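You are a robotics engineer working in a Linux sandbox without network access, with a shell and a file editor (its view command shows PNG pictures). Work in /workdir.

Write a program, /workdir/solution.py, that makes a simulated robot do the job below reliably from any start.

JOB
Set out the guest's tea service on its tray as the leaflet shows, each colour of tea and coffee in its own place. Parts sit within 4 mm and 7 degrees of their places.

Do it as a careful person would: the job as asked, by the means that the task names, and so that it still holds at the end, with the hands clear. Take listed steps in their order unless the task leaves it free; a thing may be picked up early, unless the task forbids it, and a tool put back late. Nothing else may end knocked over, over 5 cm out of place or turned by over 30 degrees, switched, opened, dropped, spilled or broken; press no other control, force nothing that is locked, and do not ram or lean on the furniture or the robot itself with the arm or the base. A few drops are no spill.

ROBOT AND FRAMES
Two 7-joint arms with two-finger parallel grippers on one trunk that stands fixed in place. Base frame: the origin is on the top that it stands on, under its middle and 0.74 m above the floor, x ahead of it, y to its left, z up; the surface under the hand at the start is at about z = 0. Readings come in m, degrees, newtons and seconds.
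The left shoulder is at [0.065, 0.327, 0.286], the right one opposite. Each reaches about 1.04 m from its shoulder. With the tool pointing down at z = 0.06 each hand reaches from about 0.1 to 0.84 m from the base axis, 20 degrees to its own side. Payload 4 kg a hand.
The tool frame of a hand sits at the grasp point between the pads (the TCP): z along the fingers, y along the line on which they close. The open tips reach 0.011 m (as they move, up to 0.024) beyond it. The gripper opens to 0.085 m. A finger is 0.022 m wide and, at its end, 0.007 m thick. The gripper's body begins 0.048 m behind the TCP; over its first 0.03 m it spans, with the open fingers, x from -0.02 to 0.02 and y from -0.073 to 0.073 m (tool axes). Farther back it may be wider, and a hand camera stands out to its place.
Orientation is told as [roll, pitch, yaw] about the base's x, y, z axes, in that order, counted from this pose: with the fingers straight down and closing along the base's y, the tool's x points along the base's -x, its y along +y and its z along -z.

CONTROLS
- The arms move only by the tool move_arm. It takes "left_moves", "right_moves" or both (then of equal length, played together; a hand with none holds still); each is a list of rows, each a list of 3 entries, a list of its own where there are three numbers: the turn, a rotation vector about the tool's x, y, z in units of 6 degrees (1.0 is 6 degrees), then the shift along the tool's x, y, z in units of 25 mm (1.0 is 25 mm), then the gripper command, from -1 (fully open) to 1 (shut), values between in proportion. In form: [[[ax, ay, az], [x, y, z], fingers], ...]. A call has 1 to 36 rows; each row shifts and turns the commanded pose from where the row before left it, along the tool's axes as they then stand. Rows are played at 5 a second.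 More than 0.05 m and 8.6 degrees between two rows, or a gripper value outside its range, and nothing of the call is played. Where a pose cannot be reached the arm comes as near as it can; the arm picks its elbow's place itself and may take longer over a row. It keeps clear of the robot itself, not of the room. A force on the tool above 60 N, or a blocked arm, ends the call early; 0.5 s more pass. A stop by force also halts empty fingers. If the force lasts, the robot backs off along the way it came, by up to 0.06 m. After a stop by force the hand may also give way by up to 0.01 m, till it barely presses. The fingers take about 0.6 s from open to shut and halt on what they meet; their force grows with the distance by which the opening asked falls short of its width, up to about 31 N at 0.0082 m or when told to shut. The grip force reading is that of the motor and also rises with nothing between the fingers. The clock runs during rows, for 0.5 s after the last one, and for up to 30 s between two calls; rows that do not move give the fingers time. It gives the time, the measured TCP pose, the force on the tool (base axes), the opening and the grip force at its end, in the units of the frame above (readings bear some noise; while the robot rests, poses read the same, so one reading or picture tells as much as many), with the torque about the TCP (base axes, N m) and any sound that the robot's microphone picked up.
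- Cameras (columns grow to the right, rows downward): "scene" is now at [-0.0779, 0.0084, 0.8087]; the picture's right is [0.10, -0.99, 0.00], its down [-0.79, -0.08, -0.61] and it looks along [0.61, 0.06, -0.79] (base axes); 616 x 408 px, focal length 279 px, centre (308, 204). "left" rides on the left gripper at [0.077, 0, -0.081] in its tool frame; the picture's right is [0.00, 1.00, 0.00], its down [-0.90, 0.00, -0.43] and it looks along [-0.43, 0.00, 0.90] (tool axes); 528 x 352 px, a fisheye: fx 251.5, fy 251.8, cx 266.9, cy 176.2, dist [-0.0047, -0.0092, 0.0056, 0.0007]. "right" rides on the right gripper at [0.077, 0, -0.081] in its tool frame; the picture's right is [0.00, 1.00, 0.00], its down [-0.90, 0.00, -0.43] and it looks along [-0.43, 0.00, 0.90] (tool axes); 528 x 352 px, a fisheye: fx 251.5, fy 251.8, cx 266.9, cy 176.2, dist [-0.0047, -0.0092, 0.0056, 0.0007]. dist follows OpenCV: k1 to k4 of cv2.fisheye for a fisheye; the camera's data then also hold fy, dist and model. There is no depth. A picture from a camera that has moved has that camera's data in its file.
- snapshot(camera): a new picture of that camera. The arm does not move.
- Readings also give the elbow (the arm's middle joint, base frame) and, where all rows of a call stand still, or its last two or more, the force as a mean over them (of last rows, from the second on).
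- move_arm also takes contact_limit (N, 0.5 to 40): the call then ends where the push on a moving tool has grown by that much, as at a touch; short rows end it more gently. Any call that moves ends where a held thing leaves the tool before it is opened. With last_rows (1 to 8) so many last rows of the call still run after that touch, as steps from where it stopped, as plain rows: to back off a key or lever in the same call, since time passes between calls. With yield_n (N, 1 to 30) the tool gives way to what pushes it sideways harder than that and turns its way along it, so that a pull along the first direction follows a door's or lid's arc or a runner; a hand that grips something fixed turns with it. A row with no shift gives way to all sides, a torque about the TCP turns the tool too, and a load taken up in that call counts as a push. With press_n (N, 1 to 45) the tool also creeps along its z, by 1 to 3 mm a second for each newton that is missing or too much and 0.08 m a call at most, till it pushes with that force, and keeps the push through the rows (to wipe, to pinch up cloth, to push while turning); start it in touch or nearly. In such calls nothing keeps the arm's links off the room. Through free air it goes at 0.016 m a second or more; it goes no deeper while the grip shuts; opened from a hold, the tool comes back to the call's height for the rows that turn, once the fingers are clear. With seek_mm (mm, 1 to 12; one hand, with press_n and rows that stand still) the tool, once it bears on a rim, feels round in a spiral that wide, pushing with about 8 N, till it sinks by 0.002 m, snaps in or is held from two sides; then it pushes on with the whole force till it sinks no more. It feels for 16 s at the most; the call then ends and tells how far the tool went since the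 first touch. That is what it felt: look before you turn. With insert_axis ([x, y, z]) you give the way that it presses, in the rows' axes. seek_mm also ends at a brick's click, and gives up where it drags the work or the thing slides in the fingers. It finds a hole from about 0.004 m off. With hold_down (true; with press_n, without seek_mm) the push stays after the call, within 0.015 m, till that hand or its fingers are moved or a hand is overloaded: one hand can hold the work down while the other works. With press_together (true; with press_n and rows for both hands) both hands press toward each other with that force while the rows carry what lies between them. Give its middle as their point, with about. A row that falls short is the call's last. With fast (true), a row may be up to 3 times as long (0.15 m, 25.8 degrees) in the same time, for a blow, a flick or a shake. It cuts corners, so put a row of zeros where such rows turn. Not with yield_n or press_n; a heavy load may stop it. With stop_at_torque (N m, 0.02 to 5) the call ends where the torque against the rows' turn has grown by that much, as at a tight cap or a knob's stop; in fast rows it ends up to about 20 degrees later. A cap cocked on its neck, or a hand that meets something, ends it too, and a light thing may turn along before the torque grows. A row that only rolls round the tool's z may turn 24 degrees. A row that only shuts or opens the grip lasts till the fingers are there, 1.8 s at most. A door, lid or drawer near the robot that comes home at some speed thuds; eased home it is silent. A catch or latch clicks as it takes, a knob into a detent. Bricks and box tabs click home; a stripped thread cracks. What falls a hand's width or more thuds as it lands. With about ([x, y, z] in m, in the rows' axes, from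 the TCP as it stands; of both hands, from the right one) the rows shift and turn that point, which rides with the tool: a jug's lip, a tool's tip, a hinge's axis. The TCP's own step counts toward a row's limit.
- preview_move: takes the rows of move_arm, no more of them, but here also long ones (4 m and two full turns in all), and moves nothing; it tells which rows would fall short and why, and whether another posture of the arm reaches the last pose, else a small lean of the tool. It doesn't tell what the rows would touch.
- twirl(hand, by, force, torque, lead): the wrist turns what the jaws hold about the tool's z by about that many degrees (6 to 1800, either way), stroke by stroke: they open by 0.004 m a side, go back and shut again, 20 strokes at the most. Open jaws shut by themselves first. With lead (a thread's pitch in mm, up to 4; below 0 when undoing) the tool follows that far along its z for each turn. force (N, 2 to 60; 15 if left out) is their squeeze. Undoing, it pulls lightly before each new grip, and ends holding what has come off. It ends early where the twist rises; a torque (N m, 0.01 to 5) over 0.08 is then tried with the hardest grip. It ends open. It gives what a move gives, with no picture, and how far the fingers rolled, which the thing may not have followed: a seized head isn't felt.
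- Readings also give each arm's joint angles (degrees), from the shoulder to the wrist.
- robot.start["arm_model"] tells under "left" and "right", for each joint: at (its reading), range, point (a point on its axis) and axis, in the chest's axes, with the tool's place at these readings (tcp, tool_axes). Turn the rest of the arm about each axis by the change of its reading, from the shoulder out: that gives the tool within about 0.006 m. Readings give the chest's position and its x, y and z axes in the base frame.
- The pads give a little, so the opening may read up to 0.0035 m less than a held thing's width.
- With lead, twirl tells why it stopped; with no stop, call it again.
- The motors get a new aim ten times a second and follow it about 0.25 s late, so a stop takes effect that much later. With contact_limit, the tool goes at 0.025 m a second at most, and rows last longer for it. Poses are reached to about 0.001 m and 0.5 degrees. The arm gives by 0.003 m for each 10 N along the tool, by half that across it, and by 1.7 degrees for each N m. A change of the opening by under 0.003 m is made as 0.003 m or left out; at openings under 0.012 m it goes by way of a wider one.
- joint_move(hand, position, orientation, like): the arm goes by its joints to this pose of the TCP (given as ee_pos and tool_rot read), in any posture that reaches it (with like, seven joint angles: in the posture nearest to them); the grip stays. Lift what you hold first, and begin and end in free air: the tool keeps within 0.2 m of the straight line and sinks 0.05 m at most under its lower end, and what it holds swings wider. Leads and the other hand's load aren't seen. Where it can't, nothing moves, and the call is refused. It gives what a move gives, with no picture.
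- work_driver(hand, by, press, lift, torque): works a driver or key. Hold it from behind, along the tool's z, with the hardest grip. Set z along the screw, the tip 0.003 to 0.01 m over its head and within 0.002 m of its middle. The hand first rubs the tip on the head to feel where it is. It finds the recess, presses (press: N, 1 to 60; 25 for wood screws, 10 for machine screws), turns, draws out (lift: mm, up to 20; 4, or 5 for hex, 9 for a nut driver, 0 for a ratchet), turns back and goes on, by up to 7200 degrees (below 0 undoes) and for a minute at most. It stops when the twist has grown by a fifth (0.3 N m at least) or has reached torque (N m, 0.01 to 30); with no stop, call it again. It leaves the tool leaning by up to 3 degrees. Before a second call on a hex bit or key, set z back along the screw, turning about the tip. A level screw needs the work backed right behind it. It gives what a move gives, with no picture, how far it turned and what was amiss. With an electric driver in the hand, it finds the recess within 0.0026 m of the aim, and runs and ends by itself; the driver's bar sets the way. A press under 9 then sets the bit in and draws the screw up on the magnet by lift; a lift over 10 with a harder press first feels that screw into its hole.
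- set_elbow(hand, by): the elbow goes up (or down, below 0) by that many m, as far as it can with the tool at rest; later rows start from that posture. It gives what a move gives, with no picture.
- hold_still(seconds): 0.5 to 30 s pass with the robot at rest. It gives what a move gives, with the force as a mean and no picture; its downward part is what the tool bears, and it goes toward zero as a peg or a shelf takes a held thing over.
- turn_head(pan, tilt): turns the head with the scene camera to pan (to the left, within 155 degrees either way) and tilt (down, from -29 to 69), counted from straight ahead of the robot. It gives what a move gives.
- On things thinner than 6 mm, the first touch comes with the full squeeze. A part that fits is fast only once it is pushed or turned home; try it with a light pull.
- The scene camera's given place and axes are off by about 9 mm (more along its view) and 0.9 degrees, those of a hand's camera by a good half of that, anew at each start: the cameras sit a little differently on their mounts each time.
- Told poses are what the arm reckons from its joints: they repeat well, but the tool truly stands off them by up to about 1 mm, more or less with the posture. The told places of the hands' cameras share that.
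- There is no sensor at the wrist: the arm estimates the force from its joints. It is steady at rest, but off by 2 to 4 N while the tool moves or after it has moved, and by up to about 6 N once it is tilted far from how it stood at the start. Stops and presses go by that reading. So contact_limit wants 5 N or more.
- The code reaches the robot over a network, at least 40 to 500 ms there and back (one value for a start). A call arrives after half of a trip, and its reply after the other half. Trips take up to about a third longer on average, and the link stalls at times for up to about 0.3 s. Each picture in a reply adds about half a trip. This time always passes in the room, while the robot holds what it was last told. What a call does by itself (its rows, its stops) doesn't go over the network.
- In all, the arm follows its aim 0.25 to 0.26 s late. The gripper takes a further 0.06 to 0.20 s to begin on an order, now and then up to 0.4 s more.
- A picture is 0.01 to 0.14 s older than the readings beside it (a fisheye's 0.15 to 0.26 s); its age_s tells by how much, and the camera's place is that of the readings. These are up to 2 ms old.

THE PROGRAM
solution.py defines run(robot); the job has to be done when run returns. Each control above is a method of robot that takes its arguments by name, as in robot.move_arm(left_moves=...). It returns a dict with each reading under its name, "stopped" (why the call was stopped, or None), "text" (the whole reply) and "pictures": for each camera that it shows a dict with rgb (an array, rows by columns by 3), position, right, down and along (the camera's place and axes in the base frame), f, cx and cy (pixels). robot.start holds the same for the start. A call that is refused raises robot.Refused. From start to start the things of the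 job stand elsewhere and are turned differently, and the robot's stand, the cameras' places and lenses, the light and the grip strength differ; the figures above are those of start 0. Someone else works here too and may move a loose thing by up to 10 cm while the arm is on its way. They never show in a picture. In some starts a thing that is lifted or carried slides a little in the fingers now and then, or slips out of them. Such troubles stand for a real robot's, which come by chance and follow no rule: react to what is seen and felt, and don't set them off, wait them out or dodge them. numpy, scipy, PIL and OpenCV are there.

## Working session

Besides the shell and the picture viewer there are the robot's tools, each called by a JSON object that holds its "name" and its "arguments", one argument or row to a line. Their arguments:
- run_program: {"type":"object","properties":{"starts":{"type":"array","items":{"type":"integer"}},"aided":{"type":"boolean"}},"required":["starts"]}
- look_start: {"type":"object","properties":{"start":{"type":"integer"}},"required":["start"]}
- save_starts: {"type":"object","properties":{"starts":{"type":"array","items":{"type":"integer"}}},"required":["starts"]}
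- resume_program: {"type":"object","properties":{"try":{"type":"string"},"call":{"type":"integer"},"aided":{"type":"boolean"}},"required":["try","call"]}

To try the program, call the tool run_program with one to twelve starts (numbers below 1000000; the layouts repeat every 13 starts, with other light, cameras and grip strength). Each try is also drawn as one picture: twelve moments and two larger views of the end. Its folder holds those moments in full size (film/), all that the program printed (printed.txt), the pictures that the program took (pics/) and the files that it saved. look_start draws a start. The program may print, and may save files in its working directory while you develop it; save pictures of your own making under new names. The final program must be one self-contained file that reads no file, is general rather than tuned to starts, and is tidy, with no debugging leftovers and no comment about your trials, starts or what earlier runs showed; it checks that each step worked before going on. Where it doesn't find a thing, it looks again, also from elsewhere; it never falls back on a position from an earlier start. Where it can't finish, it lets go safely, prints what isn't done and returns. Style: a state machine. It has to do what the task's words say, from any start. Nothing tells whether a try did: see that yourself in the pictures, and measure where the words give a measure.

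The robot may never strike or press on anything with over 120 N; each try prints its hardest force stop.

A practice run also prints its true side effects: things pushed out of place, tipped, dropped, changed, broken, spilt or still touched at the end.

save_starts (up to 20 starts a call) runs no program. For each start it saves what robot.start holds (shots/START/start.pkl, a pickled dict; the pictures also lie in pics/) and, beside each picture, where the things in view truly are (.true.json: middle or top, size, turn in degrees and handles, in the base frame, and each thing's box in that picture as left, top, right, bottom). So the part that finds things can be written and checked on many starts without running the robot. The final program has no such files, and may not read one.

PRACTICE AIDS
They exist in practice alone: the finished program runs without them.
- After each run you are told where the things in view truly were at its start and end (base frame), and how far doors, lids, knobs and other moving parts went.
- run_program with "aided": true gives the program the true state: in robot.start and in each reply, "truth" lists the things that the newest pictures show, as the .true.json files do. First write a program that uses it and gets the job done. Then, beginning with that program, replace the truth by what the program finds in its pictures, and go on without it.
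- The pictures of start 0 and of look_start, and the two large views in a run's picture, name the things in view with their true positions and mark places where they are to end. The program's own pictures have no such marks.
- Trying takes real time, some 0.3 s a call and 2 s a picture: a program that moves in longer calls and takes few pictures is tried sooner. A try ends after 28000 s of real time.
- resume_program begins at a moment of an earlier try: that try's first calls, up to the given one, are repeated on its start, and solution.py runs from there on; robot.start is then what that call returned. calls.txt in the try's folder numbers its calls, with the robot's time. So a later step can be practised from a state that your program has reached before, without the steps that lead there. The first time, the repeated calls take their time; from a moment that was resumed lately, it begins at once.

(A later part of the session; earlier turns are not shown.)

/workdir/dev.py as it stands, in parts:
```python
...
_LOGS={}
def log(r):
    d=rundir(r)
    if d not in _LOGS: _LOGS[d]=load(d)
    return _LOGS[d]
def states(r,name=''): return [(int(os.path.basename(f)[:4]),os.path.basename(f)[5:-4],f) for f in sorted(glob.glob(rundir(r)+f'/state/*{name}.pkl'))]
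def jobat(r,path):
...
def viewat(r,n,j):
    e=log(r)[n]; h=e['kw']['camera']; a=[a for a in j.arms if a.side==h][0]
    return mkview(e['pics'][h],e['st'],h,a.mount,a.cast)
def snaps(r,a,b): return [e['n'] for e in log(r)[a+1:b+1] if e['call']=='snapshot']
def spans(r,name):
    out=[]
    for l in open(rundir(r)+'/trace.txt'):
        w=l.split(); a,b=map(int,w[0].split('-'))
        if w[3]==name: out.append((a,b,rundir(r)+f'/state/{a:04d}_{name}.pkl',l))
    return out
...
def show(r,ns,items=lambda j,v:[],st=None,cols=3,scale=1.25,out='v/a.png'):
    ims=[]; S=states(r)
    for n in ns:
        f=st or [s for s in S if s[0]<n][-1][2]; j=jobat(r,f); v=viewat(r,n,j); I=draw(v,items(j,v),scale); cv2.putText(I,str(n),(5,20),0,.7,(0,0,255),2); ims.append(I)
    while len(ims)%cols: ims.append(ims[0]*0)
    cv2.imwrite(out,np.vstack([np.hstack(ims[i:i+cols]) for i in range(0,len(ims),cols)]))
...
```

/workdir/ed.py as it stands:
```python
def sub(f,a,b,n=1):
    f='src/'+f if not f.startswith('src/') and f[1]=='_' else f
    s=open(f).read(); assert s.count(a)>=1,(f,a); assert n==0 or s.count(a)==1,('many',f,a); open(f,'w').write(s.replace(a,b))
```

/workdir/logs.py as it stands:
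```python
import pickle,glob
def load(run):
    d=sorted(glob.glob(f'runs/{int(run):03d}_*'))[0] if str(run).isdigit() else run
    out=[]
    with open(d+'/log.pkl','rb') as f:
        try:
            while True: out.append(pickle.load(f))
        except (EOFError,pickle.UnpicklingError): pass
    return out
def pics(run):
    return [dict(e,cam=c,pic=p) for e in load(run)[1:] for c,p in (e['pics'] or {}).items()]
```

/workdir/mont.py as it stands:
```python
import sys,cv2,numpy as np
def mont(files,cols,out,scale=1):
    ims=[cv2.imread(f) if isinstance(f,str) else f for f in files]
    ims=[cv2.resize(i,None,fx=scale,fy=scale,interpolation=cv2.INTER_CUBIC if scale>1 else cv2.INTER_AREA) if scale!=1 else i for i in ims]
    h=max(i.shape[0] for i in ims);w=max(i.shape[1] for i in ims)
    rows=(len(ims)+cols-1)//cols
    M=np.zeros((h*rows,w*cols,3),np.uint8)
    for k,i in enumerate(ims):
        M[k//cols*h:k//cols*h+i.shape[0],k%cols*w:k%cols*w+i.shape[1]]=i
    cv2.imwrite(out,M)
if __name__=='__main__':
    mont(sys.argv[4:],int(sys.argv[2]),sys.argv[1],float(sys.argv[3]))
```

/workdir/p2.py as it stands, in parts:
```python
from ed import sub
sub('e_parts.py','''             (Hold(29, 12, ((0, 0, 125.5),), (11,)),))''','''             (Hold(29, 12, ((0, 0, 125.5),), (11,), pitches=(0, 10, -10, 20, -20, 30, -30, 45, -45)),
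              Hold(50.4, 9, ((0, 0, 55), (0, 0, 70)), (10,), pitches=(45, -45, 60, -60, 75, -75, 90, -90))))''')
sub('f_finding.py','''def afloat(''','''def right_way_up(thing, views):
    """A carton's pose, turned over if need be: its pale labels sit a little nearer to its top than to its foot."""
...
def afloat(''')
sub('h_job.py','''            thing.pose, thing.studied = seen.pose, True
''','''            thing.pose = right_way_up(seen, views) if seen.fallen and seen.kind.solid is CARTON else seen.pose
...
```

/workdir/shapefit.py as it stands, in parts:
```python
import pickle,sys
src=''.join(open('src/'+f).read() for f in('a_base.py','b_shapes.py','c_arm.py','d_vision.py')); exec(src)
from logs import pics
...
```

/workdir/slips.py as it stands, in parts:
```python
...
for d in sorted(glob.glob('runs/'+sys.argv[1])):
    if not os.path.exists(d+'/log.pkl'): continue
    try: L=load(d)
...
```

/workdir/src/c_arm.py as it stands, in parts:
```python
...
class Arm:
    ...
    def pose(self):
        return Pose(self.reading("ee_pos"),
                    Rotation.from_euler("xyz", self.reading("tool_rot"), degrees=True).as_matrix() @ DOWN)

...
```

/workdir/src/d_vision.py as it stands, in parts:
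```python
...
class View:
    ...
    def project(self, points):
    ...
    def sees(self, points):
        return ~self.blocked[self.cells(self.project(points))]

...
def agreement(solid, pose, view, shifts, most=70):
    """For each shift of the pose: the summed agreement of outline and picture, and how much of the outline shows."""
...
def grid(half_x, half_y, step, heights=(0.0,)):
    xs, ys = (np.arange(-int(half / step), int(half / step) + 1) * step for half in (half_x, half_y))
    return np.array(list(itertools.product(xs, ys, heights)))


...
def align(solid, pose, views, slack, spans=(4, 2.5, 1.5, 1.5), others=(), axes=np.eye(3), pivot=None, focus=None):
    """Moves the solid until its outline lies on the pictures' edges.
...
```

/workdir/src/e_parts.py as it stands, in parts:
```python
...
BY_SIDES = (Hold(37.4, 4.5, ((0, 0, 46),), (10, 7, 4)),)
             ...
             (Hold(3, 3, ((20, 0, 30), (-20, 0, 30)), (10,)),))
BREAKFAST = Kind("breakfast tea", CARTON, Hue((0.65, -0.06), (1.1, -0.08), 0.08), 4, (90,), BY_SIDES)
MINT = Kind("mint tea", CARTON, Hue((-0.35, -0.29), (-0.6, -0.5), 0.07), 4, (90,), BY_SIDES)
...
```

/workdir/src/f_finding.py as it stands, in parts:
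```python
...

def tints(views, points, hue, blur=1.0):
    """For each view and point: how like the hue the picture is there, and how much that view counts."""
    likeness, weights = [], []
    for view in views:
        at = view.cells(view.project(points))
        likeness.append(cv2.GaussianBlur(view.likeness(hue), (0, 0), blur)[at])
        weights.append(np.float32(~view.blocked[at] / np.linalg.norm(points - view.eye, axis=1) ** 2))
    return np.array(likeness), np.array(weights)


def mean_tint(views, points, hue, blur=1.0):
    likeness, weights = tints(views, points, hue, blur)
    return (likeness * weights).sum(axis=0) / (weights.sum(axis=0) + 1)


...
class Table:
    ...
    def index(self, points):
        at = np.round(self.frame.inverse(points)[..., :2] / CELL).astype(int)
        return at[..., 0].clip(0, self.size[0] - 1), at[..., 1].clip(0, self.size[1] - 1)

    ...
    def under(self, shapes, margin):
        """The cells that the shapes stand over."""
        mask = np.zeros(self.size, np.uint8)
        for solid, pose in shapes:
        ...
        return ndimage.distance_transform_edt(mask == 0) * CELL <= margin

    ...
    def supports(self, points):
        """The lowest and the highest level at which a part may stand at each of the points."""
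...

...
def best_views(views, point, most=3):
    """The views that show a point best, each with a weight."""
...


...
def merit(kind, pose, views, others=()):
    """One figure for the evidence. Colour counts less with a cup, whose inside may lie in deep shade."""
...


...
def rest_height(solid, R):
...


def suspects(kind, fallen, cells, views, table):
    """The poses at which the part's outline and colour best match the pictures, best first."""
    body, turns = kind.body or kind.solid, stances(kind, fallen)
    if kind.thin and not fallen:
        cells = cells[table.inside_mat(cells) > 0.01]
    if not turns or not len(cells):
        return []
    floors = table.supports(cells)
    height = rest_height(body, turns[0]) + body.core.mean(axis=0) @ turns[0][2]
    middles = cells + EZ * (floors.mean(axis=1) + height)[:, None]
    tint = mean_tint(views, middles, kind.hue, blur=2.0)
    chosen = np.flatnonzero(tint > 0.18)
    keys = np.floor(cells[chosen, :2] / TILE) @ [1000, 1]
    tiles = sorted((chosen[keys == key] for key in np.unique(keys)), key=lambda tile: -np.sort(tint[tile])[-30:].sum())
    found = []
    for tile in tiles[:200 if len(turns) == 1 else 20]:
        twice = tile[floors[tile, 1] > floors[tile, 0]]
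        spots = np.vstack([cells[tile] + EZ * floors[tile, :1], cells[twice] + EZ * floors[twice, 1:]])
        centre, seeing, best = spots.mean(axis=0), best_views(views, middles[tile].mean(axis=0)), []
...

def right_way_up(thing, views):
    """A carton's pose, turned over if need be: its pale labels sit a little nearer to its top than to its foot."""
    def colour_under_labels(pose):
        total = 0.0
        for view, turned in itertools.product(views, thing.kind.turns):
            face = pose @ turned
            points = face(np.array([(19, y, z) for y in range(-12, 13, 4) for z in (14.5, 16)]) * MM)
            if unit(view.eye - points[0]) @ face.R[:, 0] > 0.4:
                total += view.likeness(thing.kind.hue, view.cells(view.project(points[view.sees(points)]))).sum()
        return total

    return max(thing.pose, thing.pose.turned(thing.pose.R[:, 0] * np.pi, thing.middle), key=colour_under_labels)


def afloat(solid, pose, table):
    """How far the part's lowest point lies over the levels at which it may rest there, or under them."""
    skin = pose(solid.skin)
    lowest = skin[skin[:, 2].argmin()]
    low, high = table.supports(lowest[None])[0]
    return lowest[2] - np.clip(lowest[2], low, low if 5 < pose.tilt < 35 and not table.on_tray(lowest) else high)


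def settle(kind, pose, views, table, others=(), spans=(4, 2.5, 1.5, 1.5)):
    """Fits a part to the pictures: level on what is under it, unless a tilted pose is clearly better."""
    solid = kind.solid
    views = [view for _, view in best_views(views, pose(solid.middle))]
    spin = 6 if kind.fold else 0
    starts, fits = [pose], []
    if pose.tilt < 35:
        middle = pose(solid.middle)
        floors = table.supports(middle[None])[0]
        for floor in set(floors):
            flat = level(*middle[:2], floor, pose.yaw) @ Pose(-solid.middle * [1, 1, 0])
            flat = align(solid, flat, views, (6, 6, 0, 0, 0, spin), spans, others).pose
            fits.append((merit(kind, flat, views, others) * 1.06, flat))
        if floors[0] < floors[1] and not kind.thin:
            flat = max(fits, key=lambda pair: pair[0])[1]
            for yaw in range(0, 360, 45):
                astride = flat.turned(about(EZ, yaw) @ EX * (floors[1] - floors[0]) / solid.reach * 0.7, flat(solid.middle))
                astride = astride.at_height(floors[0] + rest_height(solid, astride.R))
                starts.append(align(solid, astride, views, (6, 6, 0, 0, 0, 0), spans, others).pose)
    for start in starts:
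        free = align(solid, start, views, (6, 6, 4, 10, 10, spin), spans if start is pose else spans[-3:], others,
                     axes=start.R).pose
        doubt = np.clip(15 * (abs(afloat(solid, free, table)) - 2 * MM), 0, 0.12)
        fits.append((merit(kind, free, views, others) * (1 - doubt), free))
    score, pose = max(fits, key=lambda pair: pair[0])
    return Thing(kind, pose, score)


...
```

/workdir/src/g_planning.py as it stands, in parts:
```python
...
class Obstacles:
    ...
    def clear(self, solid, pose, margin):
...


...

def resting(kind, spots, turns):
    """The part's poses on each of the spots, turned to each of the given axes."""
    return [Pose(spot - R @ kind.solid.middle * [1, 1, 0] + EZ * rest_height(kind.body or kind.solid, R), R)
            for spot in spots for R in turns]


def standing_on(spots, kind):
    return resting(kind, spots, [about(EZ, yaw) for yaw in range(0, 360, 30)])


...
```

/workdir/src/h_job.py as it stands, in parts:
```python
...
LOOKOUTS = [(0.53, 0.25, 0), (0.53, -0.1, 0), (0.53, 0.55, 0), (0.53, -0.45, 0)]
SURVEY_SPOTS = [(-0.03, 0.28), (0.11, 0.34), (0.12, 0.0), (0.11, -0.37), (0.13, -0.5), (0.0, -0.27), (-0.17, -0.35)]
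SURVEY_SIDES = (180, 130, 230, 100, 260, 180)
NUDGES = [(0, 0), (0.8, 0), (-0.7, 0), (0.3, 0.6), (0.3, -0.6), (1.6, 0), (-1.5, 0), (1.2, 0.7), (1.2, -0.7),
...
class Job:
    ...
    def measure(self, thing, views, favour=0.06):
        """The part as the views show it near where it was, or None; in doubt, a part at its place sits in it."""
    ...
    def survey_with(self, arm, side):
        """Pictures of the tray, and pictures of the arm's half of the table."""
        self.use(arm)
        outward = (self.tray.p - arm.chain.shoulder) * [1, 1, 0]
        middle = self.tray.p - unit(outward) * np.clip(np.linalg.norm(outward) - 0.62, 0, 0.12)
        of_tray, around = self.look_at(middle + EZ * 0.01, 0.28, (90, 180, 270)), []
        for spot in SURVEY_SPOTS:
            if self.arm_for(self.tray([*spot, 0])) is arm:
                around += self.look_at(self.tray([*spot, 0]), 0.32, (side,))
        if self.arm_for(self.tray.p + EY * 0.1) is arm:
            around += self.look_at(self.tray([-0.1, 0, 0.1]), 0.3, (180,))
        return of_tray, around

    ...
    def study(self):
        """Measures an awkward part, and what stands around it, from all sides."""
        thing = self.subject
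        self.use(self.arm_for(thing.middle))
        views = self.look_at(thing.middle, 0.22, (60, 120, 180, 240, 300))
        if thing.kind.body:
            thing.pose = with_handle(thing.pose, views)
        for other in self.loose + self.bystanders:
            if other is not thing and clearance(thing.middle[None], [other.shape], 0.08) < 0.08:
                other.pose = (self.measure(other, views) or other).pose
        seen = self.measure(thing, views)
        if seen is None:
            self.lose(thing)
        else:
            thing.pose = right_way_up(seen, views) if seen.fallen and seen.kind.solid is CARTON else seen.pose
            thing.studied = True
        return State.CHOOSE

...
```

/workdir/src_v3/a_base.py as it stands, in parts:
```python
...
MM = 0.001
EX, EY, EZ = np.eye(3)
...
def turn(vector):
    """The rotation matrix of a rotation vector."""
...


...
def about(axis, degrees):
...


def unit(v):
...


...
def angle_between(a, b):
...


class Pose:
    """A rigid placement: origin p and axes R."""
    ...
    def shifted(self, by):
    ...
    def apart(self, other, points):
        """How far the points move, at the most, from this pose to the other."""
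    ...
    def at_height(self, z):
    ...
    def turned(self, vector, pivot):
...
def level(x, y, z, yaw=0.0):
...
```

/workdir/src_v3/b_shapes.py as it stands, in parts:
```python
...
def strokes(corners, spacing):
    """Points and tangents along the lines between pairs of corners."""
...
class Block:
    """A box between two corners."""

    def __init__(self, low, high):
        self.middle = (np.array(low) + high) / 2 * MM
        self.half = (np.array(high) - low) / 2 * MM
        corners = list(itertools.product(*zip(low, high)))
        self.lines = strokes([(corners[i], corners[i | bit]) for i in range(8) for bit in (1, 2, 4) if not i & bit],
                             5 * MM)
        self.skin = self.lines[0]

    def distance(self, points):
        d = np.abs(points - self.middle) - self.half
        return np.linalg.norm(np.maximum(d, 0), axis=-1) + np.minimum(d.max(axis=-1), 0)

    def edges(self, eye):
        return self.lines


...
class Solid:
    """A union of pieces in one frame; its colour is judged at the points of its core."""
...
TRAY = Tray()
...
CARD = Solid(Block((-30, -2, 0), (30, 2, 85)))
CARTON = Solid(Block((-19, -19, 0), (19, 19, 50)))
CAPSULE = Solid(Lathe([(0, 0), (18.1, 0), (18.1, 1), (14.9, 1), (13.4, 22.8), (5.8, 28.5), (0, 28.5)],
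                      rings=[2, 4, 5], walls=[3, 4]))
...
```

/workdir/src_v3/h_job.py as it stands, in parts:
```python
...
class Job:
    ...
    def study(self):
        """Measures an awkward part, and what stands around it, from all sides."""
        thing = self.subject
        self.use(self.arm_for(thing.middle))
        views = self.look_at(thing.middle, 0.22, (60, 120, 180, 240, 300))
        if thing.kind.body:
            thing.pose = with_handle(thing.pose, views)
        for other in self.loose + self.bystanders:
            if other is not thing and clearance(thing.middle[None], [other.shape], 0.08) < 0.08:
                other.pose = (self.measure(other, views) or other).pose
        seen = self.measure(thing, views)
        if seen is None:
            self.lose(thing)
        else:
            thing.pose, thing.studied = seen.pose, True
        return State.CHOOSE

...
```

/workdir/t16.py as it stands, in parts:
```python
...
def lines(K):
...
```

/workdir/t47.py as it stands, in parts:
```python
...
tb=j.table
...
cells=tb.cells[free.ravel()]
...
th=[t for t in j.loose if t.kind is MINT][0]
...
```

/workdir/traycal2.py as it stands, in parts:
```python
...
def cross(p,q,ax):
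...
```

```bash
cd /workdir && cp -r src src_v4 && cat > p3.py <<'E'
from ed import sub
sub('b_shapes.py','''    """A box between two corners."""

    def __init__(self, low, high):
''','''    """A box between two corners; marks are lines that are printed on it."""

    def __init__(self, low, high, marks=()):
''')
sub('b_shapes.py','''        self.lines = strokes([(corners[i], corners[i | bit]) for i in range(8) for bit in (1, 2, 4) if not i & bit],
                             5 * MM)
        self.skin = self.lines[0]
''','''        borders = [(corners[i], corners[i | bit]) for i in range(8) for bit in (1, 2, 4) if not i & bit]
        self.skin, self.lines = strokes(borders, 5 * MM)[0], strokes([*borders, *marks], 5 * MM)
''')
sub('b_shapes.py','''CARTON = Solid(Block((-19, -19, 0), (19, 19, 50)))
''','''LABELS = [np.array([(19, -16, z), (19, 16, z)]) @ about(EZ, yaw) for z in (18, 35.7) for yaw in (0, 90, 180, 270)]
CARTON = Solid(Block((-19, -19, 0), (19, 19, 50), LABELS))
''')
s=open('src/f_finding.py').read()
a=s.index('def right_way_up'); b=s.index('def afloat')
open('src/f_finding.py','w').write(s[:a]+s[b:])
sub('h_job.py','''            thing.pose = right_way_up(seen, views) if seen.fallen and seen.kind.solid is CARTON else seen.pose
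            thing.studied = True
''','''            thing.pose, thing.studied = seen.pose, True
''')
sub('f_finding.py','''def tints(views, points, hue, blur=1.0):
    """For each view and point: how like the hue the picture is there, and how much that view counts."""
    likeness, weights = [], []
    for view in views:
        at = view.cells(view.project(points))
        likeness.append(cv2.GaussianBlur(view.likeness(hue), (0, 0), blur)[at])
''','''def tints(views, points, hue, blur=1.0, bridge=1):
    """For each view and point: how like the hue the picture is there, and how much that view counts.

    Gaps in the colour of up to bridge pixels are filled."""
    likeness, weights = [], []
    for view in views:
        at = view.cells(view.project(points))
        filled = cv2.morphologyEx(view.likeness(hue), cv2.MORPH_CLOSE, np.ones((bridge, bridge), np.uint8))
        likeness.append(cv2.GaussianBlur(filled, (0, 0), blur)[at])
''')
sub('f_finding.py','''def mean_tint(views, points, hue, blur=1.0):
    likeness, weights = tints(views, points, hue, blur)
''','''def mean_tint(views, points, hue, blur=1.0, bridge=1):
    likeness, weights = tints(views, points, hue, blur, bridge)
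''')
sub('f_finding.py','''kind.hue, blur=2.0)''','''kind.hue, blur=2.0, bridge=21 if body is CARTON else 1)''')
sub('f_finding.py','''def settle(kind, pose, views, table, others=(), spans=(4, 2.5, 1.5, 1.5)):
    """Fits a part to the pictures: level on what is under it, unless a tilted pose is clearly better."""
    solid = kind.solid
    views = [view for _, view in best_views(views, pose(solid.middle))]
    spin = 6 if kind.fold else 0
    starts, fits = [pose], []
    if pose.tilt < 35:
        middle = pose(solid.middle)
        floors = table.supports(middle[None])[0]
        for floor in set(floors):
            flat = level(*middle[:2], floor, pose.yaw) @ Pose(-solid.middle * [1, 1, 0])
            flat = align(solid, flat, views, (6, 6, 0, 0, 0, spin), spans, others).pose
            fits.append((merit(kind, flat, views, others) * 1.06, flat))
        if floors[0] < floors[1] and not kind.thin:
            flat = max(fits, key=lambda pair: pair[0])[1]
            for yaw in range(0, 360, 45):
                astride = flat.turned(about(EZ, yaw) @ EX * (floors[1] - floors[0]) / solid.reach * 0.7, flat(solid.middle))
                astride = astride.at_height(floors[0] + rest_height(solid, astride.R))
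                starts.append(align(solid, astride, views, (6, 6, 0, 0, 0, 0), spans, others).pose)
''','''def level_rests(kind, pose):
    """The level axes with which a part seen at about this pose may rest, the nearest first: a carton has six."""
    if kind.solid is not CARTON:
        return [about(EZ, pose.yaw)] * (pose.tilt < 35)
    up = max([*pose.R.T, *-pose.R.T], key=lambda axis: axis[2])
    R = turn(unit(np.cross(up, EZ)) * np.radians(angle_between(up, EZ))) @ pose.R
    return [R @ about(axis, angle) for axis, angle in ((EX, 0), (EX, 90), (EX, 180), (EX, 270), (EY, 90), (EY, 270))]


def settle(kind, pose, views, table, others=(), spans=(4, 2.5, 1.5, 1.5)):
    """Fits a part to the pictures: level on what is under it, unless a tilted pose is clearly better."""
    solid, middle = kind.solid, pose(kind.solid.middle)
    views = [view for _, view in best_views(views, middle)]
    floors, spin = table.supports(middle[None])[0], 6 if kind.fold else 0
    starts, fits, shifts = [pose], [], grid(0.012, 0.012, 0.002)
    for (turned_over, R), floor in itertools.product(enumerate(level_rests(kind, pose)), set(floors)):
        flat, = resting(kind, [np.r_[middle[:2], floor]], [R])
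        if turned_over and views:
            flat = flat.shifted(shifts[sum(agreement(solid, flat, view, shifts)[0] for view in views).argmax()])
        flat = align(solid, flat, views, (6, 6, 0, 0, 0, spin), spans, others).pose
        fits.append((merit(kind, flat, views, others) * (1.06 if flat.tilt < 35 else 1.03), flat))
    if fits and floors[0] < floors[1] and not kind.thin:
        flat = max(fits, key=lambda pair: pair[0])[1]
        for yaw in range(0, 360, 45):
            astride = flat.turned(about(EZ, yaw) @ EX * (floors[1] - floors[0]) / solid.reach * 0.7, flat(solid.middle))
            astride = astride.at_height(floors[0] + rest_height(solid, astride.R))
            starts.append(align(solid, astride, views, (6, 6, 0, 0, 0, 0), spans, others).pose)
''')
s=open('src/g_planning.py').read()
a=s.index('def resting'); b=s.index('def standing_on'); blk=s[a:b]
open('src/g_planning.py','w').write(s[:a]+s[b:])
sub('f_finding.py','def suspects(',blk+'def suspects(')
sub('e_parts.py','0.08), 4, (90,), BY_SIDES','0.08), 4, (90, 180), BY_SIDES')
s=open('src/e_parts.py').read().replace('4, (90,), BY_SIDES','4, (90, 180), BY_SIDES'); open('src/e_parts.py','w').write(s)
E
python3 p3.py && python3 t47.py 025_start52 && time python3 t2.py
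```

```text
[0.47   0.4539 0.009 ] 29 0.32 -> [0.4625 0.4618 0.034 ] 180 29 0.66
[0.473  0.4479 0.009 ] 36 0.24 -> [0.4664 0.4561 0.034 ] 180 30 0.52
[0.5    0.4539 0.009 ] 66 0.04 -> [0.4975 0.4416 0.028 ] 90 -74 0.05
berry tea [0.5477 0.4352 0.034 ] 0.7566067265082096 False
mint tea [0.4605 0.4661 0.0293] 0.6325825347779225 True
_start1 3.3+25.6s missing [] mats [[0.219, 0.315], [0.222, 0.318]]
    berry tea [0.468 0.769 0.035] tilt 3 yaw 2 m 0.63 | err 0.9 tilt 0 yaw -88.0
    cup [ 0.678 -0.08   0.026] tilt 85 yaw -30 m 0.53 | err 1.4 tilt 86 yaw -30.0
start13 3.4+17.6s missing [] mats [[0.318, 0.221], [0.318, 0.216]]
start15 2.6+17.6s missing [] mats [[0.216, 0.315], [0.216, 0.315]]
    gold capsule [0.71  0.733 0.023] tilt 0 yaw 0 m 0.63 | err 5.6 tilt 19 yaw -109.0
start17 2.8+20.8s missing [] mats [[0.219, 0.315], [0.216, 0.315]]
    gold capsule [0.631 0.736 0.019] tilt 19 yaw -1 m 0.64 | err 0.9 tilt 19 yaw -176.0
start18 2.9+24.9s missing [] mats [[0.318, 0.219], [0.318, 0.219]]
start19 2.6+17.0s missing [] mats [[0.315, 0.219], [0.315, 0.216]]
start21 2.8+18.4s missing [] mats [[0.219, 0.316], [0.318, 0.219]]
    gold capsule [0.726 0.709 0.021] tilt 20 yaw -2 m 0.67 | err 1.9 tilt 20 yaw -142.0
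start22 2.8+18.8s missing [] mats [[0.216, 0.315], [0.219, 0.318]]
    gold capsule [0.721 0.787 0.021] tilt 22 yaw -0 m 0.67 | err 1.2 tilt 22 yaw -140.0
start23 2.6+24.5s missing [] mats [[0.216, 0.315], [0.222, 0.318]]
    cup [0.725 0.017 0.025] tilt 85 yaw -148 m 0.45 | err 2.9 tilt 86 yaw -148.0
start24 2.5+18.8s missing [] mats [[0.319, 0.22], [0.315, 0.216]]
    breakfast tea [0.563 0.245 0.034] tilt 2 yaw 1 m 0.71 | err 0.9 tilt 0 yaw -88.0
    welcome card [ 0.584 -0.274  0.052] tilt 0 yaw 93 m 0.56 | err 3.9 tilt 0 yaw 93.0
start25 2.6+17.5s missing [] mats [[0.216, 0.315], [0.219, 0.318]]
    gold capsule [0.72  0.658 0.021] tilt 21 yaw 2 m 0.68 | err 2.1 tilt 22 yaw 83.0

lower divider  [0.75 0.75 0.78] false []
upper divider  [0.77 0.78 0.81] false []
breakfast tea  [0.71 0.74 0.78] false []
mint tea       [0.68 0.7  0.74] false []
camomile tea   [0.8  0.8  0.83] false []
berry tea      [0.63 0.69 0.76] false []
milk pot       [0.63 0.69 0.77] false []
teal capsule   [0.67 0.73 0.76] false []
gold capsule   [0.63 0.67 0.76] false []
welcome card   [0.56 0.62 0.68] false []
water bottle   [0.51 0.58 0.64] false []
saucer         [0.66 0.7  0.74] false []
cup            [0.45 0.58 0.64] false []
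real	2m17.920s
user	4m13.719s
sys	0m0.912s
```

```bash
cd /workdir && cat >> t47.py <<'E'
p=np.array([[.464,.461,0]])
print(np.linalg.norm(cells-p,axis=1).min(), tb.supports(p), mean_tint(V,p+EZ*.03,MINT.hue,2.0,21),mean_tint(V,p+EZ*.03,MINT.hue,2.0))
L,W=tints(V,p+EZ*.03,MINT.hue,2.0,21); print(np.c_[L,W,[v.eye for v in V]][W[:,0]>0])
print([(round(w,2),v.eye) for w,v in best_views(V,p[0]+EZ*.03)])
E
python3 t47.py 025_start52
```

```text
[0.47   0.4539 0.009 ] 29 0.32 -> [0.4625 0.4618 0.034 ] 180 29 0.66
[0.473  0.4479 0.009 ] 36 0.24 -> [0.4664 0.4561 0.034 ] 180 30 0.52
[0.5    0.4539 0.009 ] 66 0.04 -> [0.4975 0.4416 0.028 ] 90 -74 0.05
berry tea [0.5477 0.4352 0.034 ] 0.7566067265082096 False
mint tea [0.4605 0.4661 0.0293] 0.6325825347779225 True
0.0010768462093157275 [[0.009 0.009]] [0.] [0.]
[]
[(np.float64(1.0), array([0.5662, 0.3502, 0.3117])), (np.float64(0.67), array([0.706 , 0.4145, 0.3111]))]
```

```bash
cd /workdir && cat > t49.py <<'E'
from dev import *
import dev
ims=[]
for r in sys.argv[1:]:
    a,b,f,_=spans(r,'survey')[0]
    S=states(r); j=jobat(r,[s for s in S if s[0]>=b][0][2])
    V=[viewat(r,n,j) for n in snaps(r,a,b)]; tb=j.table
    c=sum(v.sees(tb.cells+EZ*.03)*(np.linalg.norm(tb.cells-v.eye,axis=1)<.45) for v in V).reshape(tb.size)
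    M=np.array([(0,0,255),(0,160,255),(0,230,230),(120,220,120),(200,255,200)],np.uint8)[c.clip(0,4)]
    M[~tb.top]//=3; M[tb.under([t.shape for t in j.loose],0)]//=2; M[tb.under([(TRAY,j.tray)],0)&~tb.under([(TRAY,j.tray)],0)[::-1]&False]=0
    for m in tb.mats+[(TRAY,j.tray)]: M[tb.index(m[1](m[0].skin))]=(255,0,0)
    ims.append(M[::-1,::-1].copy()); dev._LOGS.clear()
mont(ims,3,'v/a.png')
E
python3 t49.py 024_start52 024_start54 024_start56 024_start57 024_start58 024_start59 024_start60 024_start61 024_start62
```

```text
Traceback (most recent call last):
  File "/workdir/t49.py", line 8, in <module>
    c=sum(v.sees(tb.cells+EZ*.03)*(np.linalg.norm(tb.cells-v.eye,axis=1)<.45) for v in V).reshape(tb.size)
      ^^^^^^^^^^^^^^^^^^^^^^^^^^^^^^^^^^^^^^^^^^^^^^^^^^^^^^^^^^^^^^^^^^^^^^^^^^^^^^^^^^^^^^^^^^^
AttributeError: 'int' object has no attribute 'reshape'
```

View /workdir/v/a.png

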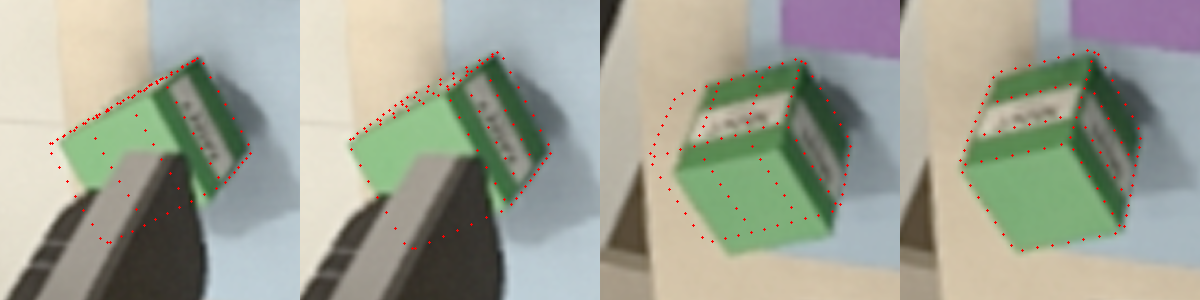

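```bash
cd /workdir && head -5 runs/024_start52/trace.txt runs/024_start54/trace.txt; ls runs/024_start52 runs/024_start54; python3 -c "
from dev import *
for r in ('024_start52','024_start54','024_start56'): print(len(log(r)), spans(r,'survey')[0][:2], snaps(r,0,60))"
```

```text
==> runs/024_start52/trace.txt <==
0-6 t22 cpu5 find_tray -> SURVEY 
6-36 t100 cpu57 survey -> CHOOSE []
36-36 t100 cpu0 choose -> APPROACH lower divider left cost 0.1 at [0.419 0.323 0.025] tilt 0 lean 0,0 
36-43 t142 cpu0 approach -> GRASP 
43-46 t147 cpu0 grasp -> CARRY 

==> runs/024_start54/trace.txt <==
0-6 t21 cpu6 find_tray -> SURVEY 
6-36 t95 cpu34 survey -> CHOOSE []
36-36 t95 cpu0 choose -> APPROACH lower divider left cost 0.1 at [0.42  0.573 0.025] tilt 0 lean 0,0 
36-43 t135 cpu0 approach -> GRASP 
43-46 t140 cpu0 grasp -> CARRY 
runs/024_start52:
calls.txt
film
film.png
log.pkl
pics
printed.txt
solution.py
state
trace.txt

runs/024_start54:
calls.txt
film
film.png
log.pkl
pics
printed.txt
solution.py
state
trace.txt
508 (6, 36) [6, 9, 11, 13, 15, 17, 19, 21, 24, 26, 28, 30, 32, 34, 36, 39, 41, 45, 49, 57]
523 (6, 36) [6, 9, 11, 13, 15, 17, 19, 22, 24, 26, 28, 30, 32, 34, 36, 39, 41, 45, 49, 54, 59]
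666 (6, 7) [6, 14, 17, 19, 21, 23, 25, 27, 30, 32, 34, 36, 38, 40, 42, 44, 47, 49, 53, 57]
```

```bash
cd /workdir && sed -i "s/a,b,f,_=spans(r,'survey')\[0\]/a,b,f,_=[s for s in spans(r,'survey') if 'CHOOSE' in s[3]][0]/" t49.py && python3 t49.py 024_start52 024_start54 024_start56 024_start57 024_start58 024_start59 024_start60 024_start61 024_start62
```

```text
(no output)
```

View /workdir/v/a.png

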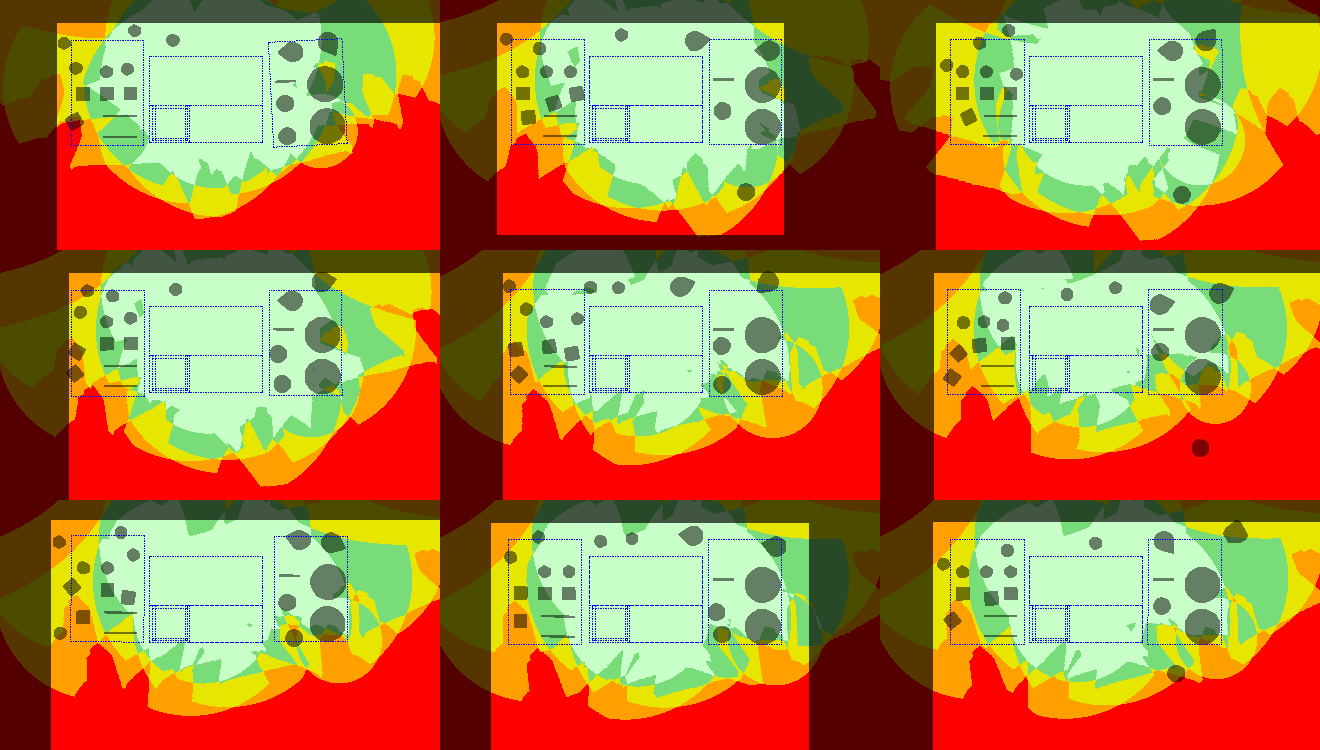

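```bash
cd /workdir && cat > p3.py <<'E'
from ed import sub
sub('f_finding.py','''    starts, fits, shifts = [pose], [], grid(0.012, 0.012, 0.002)
    for (turned_over, R), floor in itertools.product(enumerate(level_rests(kind, pose)), set(floors)):
        flat, = resting(kind, [np.r_[middle[:2], floor]], [R])
        if turned_over and views:
            flat = flat.shifted(shifts[sum(agreement(solid, flat, view, shifts)[0] for view in views).argmax()])
        flat = align''','''    flats = resting(kind, [np.r_[middle[:2], floor] for floor in set(floors)], level_rests(kind, pose))
    if solid is CARTON and views:
        shifts = grid(0.012, 0.012, 0.002)
        flats = flats[::6] + [flat.shifted(shifts[sum(agreement(solid, flat, view, shifts)[0] for view in views).argmax()])
                              for flat in flats]
    starts, fits = [pose], []
    for flat in flats:
        flat = align''')
sub('h_job.py','''SURVEY_SPOTS = [(-0.03, 0.28), (0.11, 0.34), (0.12, 0.0), (0.11, -0.37), (0.13, -0.5), (0.0, -0.27), (-0.17, -0.35)]
''','''SURVEY_SPOTS = [(-0.03, 0.28), (-0.11, 0.37), (0.11, 0.34), (0.12, 0.0),
                (0.11, -0.37), (0.13, -0.5), (0.0, -0.27), (-0.17, -0.35)]
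FAR_SPOTS = [(-0.32, 0.33), (-0.32, -0.3), (-0.22, -0.56)]
''')
sub('h_job.py','''        for spot in SURVEY_SPOTS:''','''        for spot in SURVEY_SPOTS + FAR_SPOTS * (self.table is not None):''')
E
python3 p3.py && python3 t47.py 025_start52 | head -3; cat > t50.py <<'E'
from dev import *
import dev
from multiprocessing import Pool
def job(r):
    cv2.setNumThreads(1); o=r+'\n'
    for name in ('approach','verify','study'):
      for a,b,f,l in spans(r,name):
        j=jobat(r,f); th=j.subject if name=='study' else j.plan.thing
        if th.kind.solid is not CARTON: continue
        V=[viewat(r,n,j) for n in snaps(r,a,b)]
        if not V: continue
        T={}
        for e in log(r)[a:b+1]:
            for t in e['st'].get('truth') or []: T[t['name']]=t
        t=T.get(th.kind.name+' carton')
        t0=time.time(); old=th.pose; s=j.measure(th,V,.2 if name=='verify' else .06)
        if s is None: o+=f'  {name} {a} {th.kind.name} None {t and (t["centre"],t["tilt"])}\n'
        elif t or s.pose.tilt>3 or s.pose.apart(old,CARTON.skin)>.006 or s.merit<.6: o+=f'  {name} {a} {th.kind.name} was {old.tilt:.0f} now {s.middle.round(3)} tilt {s.pose.tilt:.0f} m {s.merit:.2f} moved {s.pose.apart(old,CARTON.skin)/MM:.0f} {time.time()-t0:.1f}s {t and (t["centre"],t["tilt"])}\n'*bool(not t or abs(s.pose.tilt-t['tilt'])>4 or np.linalg.norm(s.middle-t['centre'])>.003 or t['tilt']>10)
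    dev._LOGS.clear(); return o
with Pool(2) as p: print(''.join(p.map(job,[os.path.basename(d) for g in sys.argv[1:] for d in sorted(glob.glob('runs/'+g)) if os.path.exists(d+'/log.pkl')],1)))
E
time python3 t50.py '024*' '023*'
```

```text
[0.47   0.4539 0.009 ] 29 0.32 -> [0.463  0.4615 0.034 ] 0 28 0.78
[0.473  0.4479 0.009 ] 36 0.24 -> [0.4629 0.4614 0.034 ] 0 29 0.78
[0.5    0.4539 0.009 ] 66 0.04 -> [0.4975 0.4416 0.028 ] 90 -74 0.05
024_start52
  approach 101 mint tea was 7 now [0.464 0.462 0.034] tilt 0 m 0.92 moved 8 0.3s None
  approach 123 camomile tea was 0 now [0.547 0.291 0.034] tilt 0 m 0.43 moved 2 0.3s None
024_start53
024_start54
  verify 182 berry tea was 0 now [0.484 0.446 0.033] tilt 1 m 0.91 moved 39 0.5s None
024_start56
  approach 190 breakfast tea was 6 now [0.427 0.342 0.036] tilt 174 m 0.40 moved 70 0.9s None
  approach 226 breakfast tea was 5 now [0.427 0.34  0.035] tilt 7 m 0.54 moved 14 1.4s None
  approach 231 breakfast tea was 20 now [0.427 0.338 0.041] tilt 33 m 0.59 moved 13 1.0s None
  approach 237 breakfast tea was 6 now [0.426 0.34  0.034] tilt 180 m 0.51 moved 64 0.9s None
  verify 178 breakfast tea was 0 now [0.429 0.341 0.043] tilt 24 m 0.56 moved 27 0.5s None
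  verify 214 breakfast tea was 0 now [0.428 0.342 0.034] tilt 0 m 0.50 moved 8 0.8s None
  verify 267 breakfast tea was 0 now [0.426 0.341 0.034] tilt 180 m 0.52 moved 70 0.8s None
  study 179 breakfast tea was 0 now [0.426 0.34  0.034] tilt 0 m 0.72 moved 10 1.3s None
  study 215 breakfast tea was 0 now [0.426 0.341 0.038] tilt 4 m 0.75 moved 11 1.5s None
  study 268 breakfast tea was 0 now [0.425 0.341 0.034] tilt 0 m 0.74 moved 9 1.9s None
024_start57
024_start58
  verify 142 mint tea was 0 now [0.435 0.597 0.033] tilt 0 m 0.99 moved 38 0.4s None
024_start59
024_start60
  approach 124 camomile tea None None
  verify 101 breakfast tea was 0 now [0.428 0.534 0.033] tilt 0 m 1.01 moved 38 0.4s None
024_start61
  verify 152 camomile tea was 0 now [0.483 0.55  0.033] tilt 1 m 1.04 moved 39 0.5s None
024_start62
024_start63
  verify 169 camomile tea was 0 now [0.484 0.049 0.033] tilt 0 m 1.03 moved 39 0.5s None
  verify 192 berry tea was 0 now [0.484 0.097 0.033] tilt 0 m 0.97 moved 38 0.6s None
023_start39
  verify 95 breakfast tea was 0 now [0.436 0.15  0.033] tilt 1 m 1.05 moved 39 0.6s None
023_start40
023_start41
023_start44
  verify 99 breakfast tea was 0 now [0.435 0.399 0.033] tilt 1 m 1.01 moved 38 0.4s None
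023_start45
023_start47
  verify 104 breakfast tea was 0 now [0.429 0.535 0.033] tilt 1 m 0.99 moved 39 0.4s None
  verify 146 camomile tea was 0 now [0.476 0.536 0.033] tilt 1 m 1.05 moved 38 0.6s None
  verify 167 berry tea was 0 now [0.475 0.582 0.033] tilt 0 m 0.95 moved 39 0.7s None
023_start48
  verify 91 breakfast tea was 0 now [0.435 0.55  0.033] tilt 1 m 0.94 moved 39 0.8s None
  verify 133 camomile tea was 0 now [0.481 0.55  0.033] tilt 1 m 1.05 moved 39 0.4s None
023_start49
  verify 158 berry tea was 0 now [0.483 0.597 0.033] tilt 0 m 0.97 moved 39 0.5s None
023_start50
  approach 97 mint tea None None
  verify 129 mint tea was 0 now [0.436 0.097 0.033] tilt 1 m 0.96 moved 38 0.5s None
  verify 171 berry tea was 0 now [0.483 0.097 0.033] tilt 1 m 0.99 moved 38 0.5s None
023_start51

real	1m28.565s
user	2m46.886s
sys	0m1.936s
```

```bash
cd /workdir && python3 - <<'E'
from ed import sub
sub('f_finding.py','(1.06 if flat.tilt < 35 else 1.03)','(1.06 - flat.tilt / 2500)')
E
grep -n -A8 '^123-' runs/024_start52/trace.txt | head -20; python3 -c "
from dev import *
a,b,f,l=[s for s in spans('024_start52','approach') if s[0]==123][0]
show('024_start52',snaps('024_start52',a,b),lambda j,v:[j.plan.thing.shape],cols=2)"
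```

```text
38:123-123 t308 cpu0 choose -> CHOOSE 
39:123-123 t308 cpu1 choose -> APPROACH camomile tea left cost 1.1 at [0.548 0.292 0.034] tilt 0 lean 0,0 
40:123-131 t322 cpu0 approach -> GRASP 
41-131-133 t327 cpu0 grasp -> CHOOSE 
42-133-133 t327 cpu0 choose -> SEARCH 
43-133-140 t350 cpu1 search -> CHOOSE []
44-140-140 t350 cpu0 choose -> APPROACH camomile tea left cost 1.2 at [0.544 0.342 0.034] tilt 0 lean 0,0 
45-140-148 t362 cpu1 approach -> GRASP 
46-148-151 t367 cpu0 grasp -> CARRY 
47-151-153 t375 cpu0 carry -> AIM 
48-153-154 t375 cpu0 aim -> SEAT 
```

View /workdir/v/a.png

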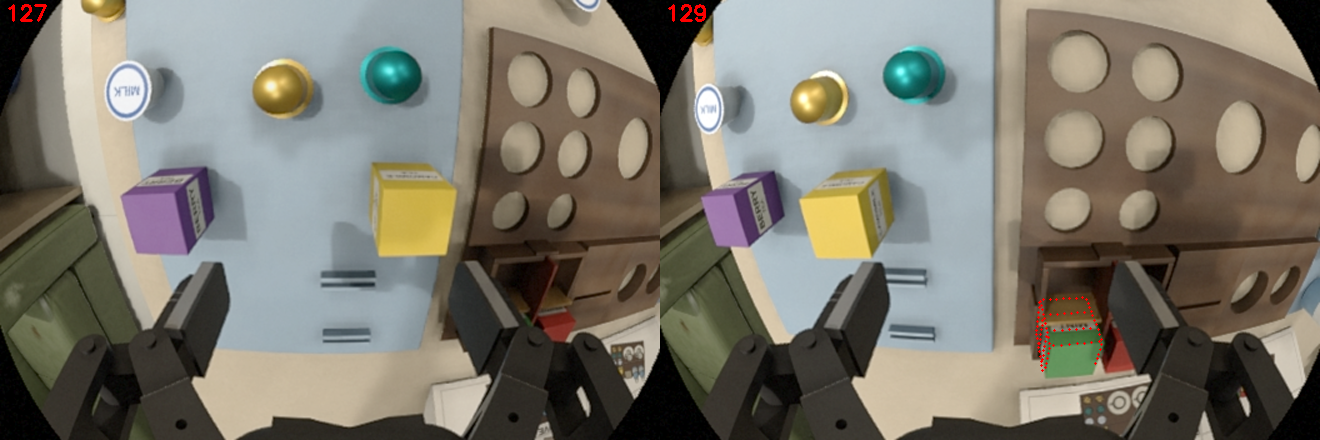

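```bash
cd /workdir && sed -n 3,22p runs/025_start54/trace.txt | cut -c1-150; cat t45.py; python3 t45.py '025_start54' 'lower divider'
```

```text
36-36 t95 cpu0 choose -> APPROACH lower divider left cost 0.1 at [0.42  0.573 0.025] tilt 0 lean 0,0 
36-43 t135 cpu0 approach -> GRASP 
43-46 t140 cpu0 grasp -> CARRY 
46-48 t146 cpu0 carry -> AIM 
48-49 t146 cpu0 aim -> SEAT 
49-52 t151 cpu0 seat -> SQUARE_UP 
52-54 t161 cpu0 square_up -> CARRY 
54-56 t166 cpu0 carry -> AIM 
56-57 t166 cpu0 aim -> SEAT 
57-60 t172 cpu0 seat -> SQUARE_UP 
60-62 t181 cpu0 square_up -> CARRY 
62-64 t186 cpu0 carry -> AIM 
64-65 t186 cpu0 aim -> SEAT 
65-68 t192 cpu0 seat -> SQUARE_UP 
68-70 t201 cpu0 square_up -> CARRY 
70-72 t206 cpu0 carry -> AIM 
72-73 t206 cpu0 aim -> SEAT 
73-76 t212 cpu0 seat -> SQUARE_UP 
76-78 t221 cpu0 square_up -> CARRY 
78-80 t226 cpu0 carry -> AIM 
# thin-part seat attempts: height of the part's bottom (as believed) at each attempt's end
from dev import *
for d in sorted(glob.glob('runs/'+sys.argv[1])):
    r=d[5:]; L=log(r); o={}
    if not os.path.exists(d+'/trace.txt'): continue
    for (a,b,f,l) in spans(r,'seat'):
        tag=L[a+1]['tag'].split(':')[1]
        if tag not in sys.argv[2:]: continue
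        j=jobat(r,f); h=j.arm.side; pl=j.plan
        if not pl.place: continue
        e=min([e for e in L[a+1:b+1] if 'contact_limit' in e['kw']],key=lambda e:e['st'][h+'_ee_pos'][2]); P=toolpose(e['st'],h)@j.held
        off=(P.p-pl.place.on(j.tray).p)/MM; T=toolpose(e['st'],h); al=unit(T.R[:,0]*[1,1,0]); ac=unit(T.R[:,1]*[1,1,0])
        o.setdefault(tag,[]).append(f"{a}:({off@al:.1f},{off@ac:.1f},z{off[2]:.0f})")
    print(r[1:3]+r[9:],' | '.join(k[:3]+' '+' '.join(o[k][:5]) for k in o))
    import dev; dev._LOGS.clear()
2554 low 49:(-0.5,-0.3,z26) 57:(-1.3,0.6,z26) 65:(0.4,1.0,z26) 73:(-0.6,2.2,z26) 81:(-0.9,2.0,z26)
```

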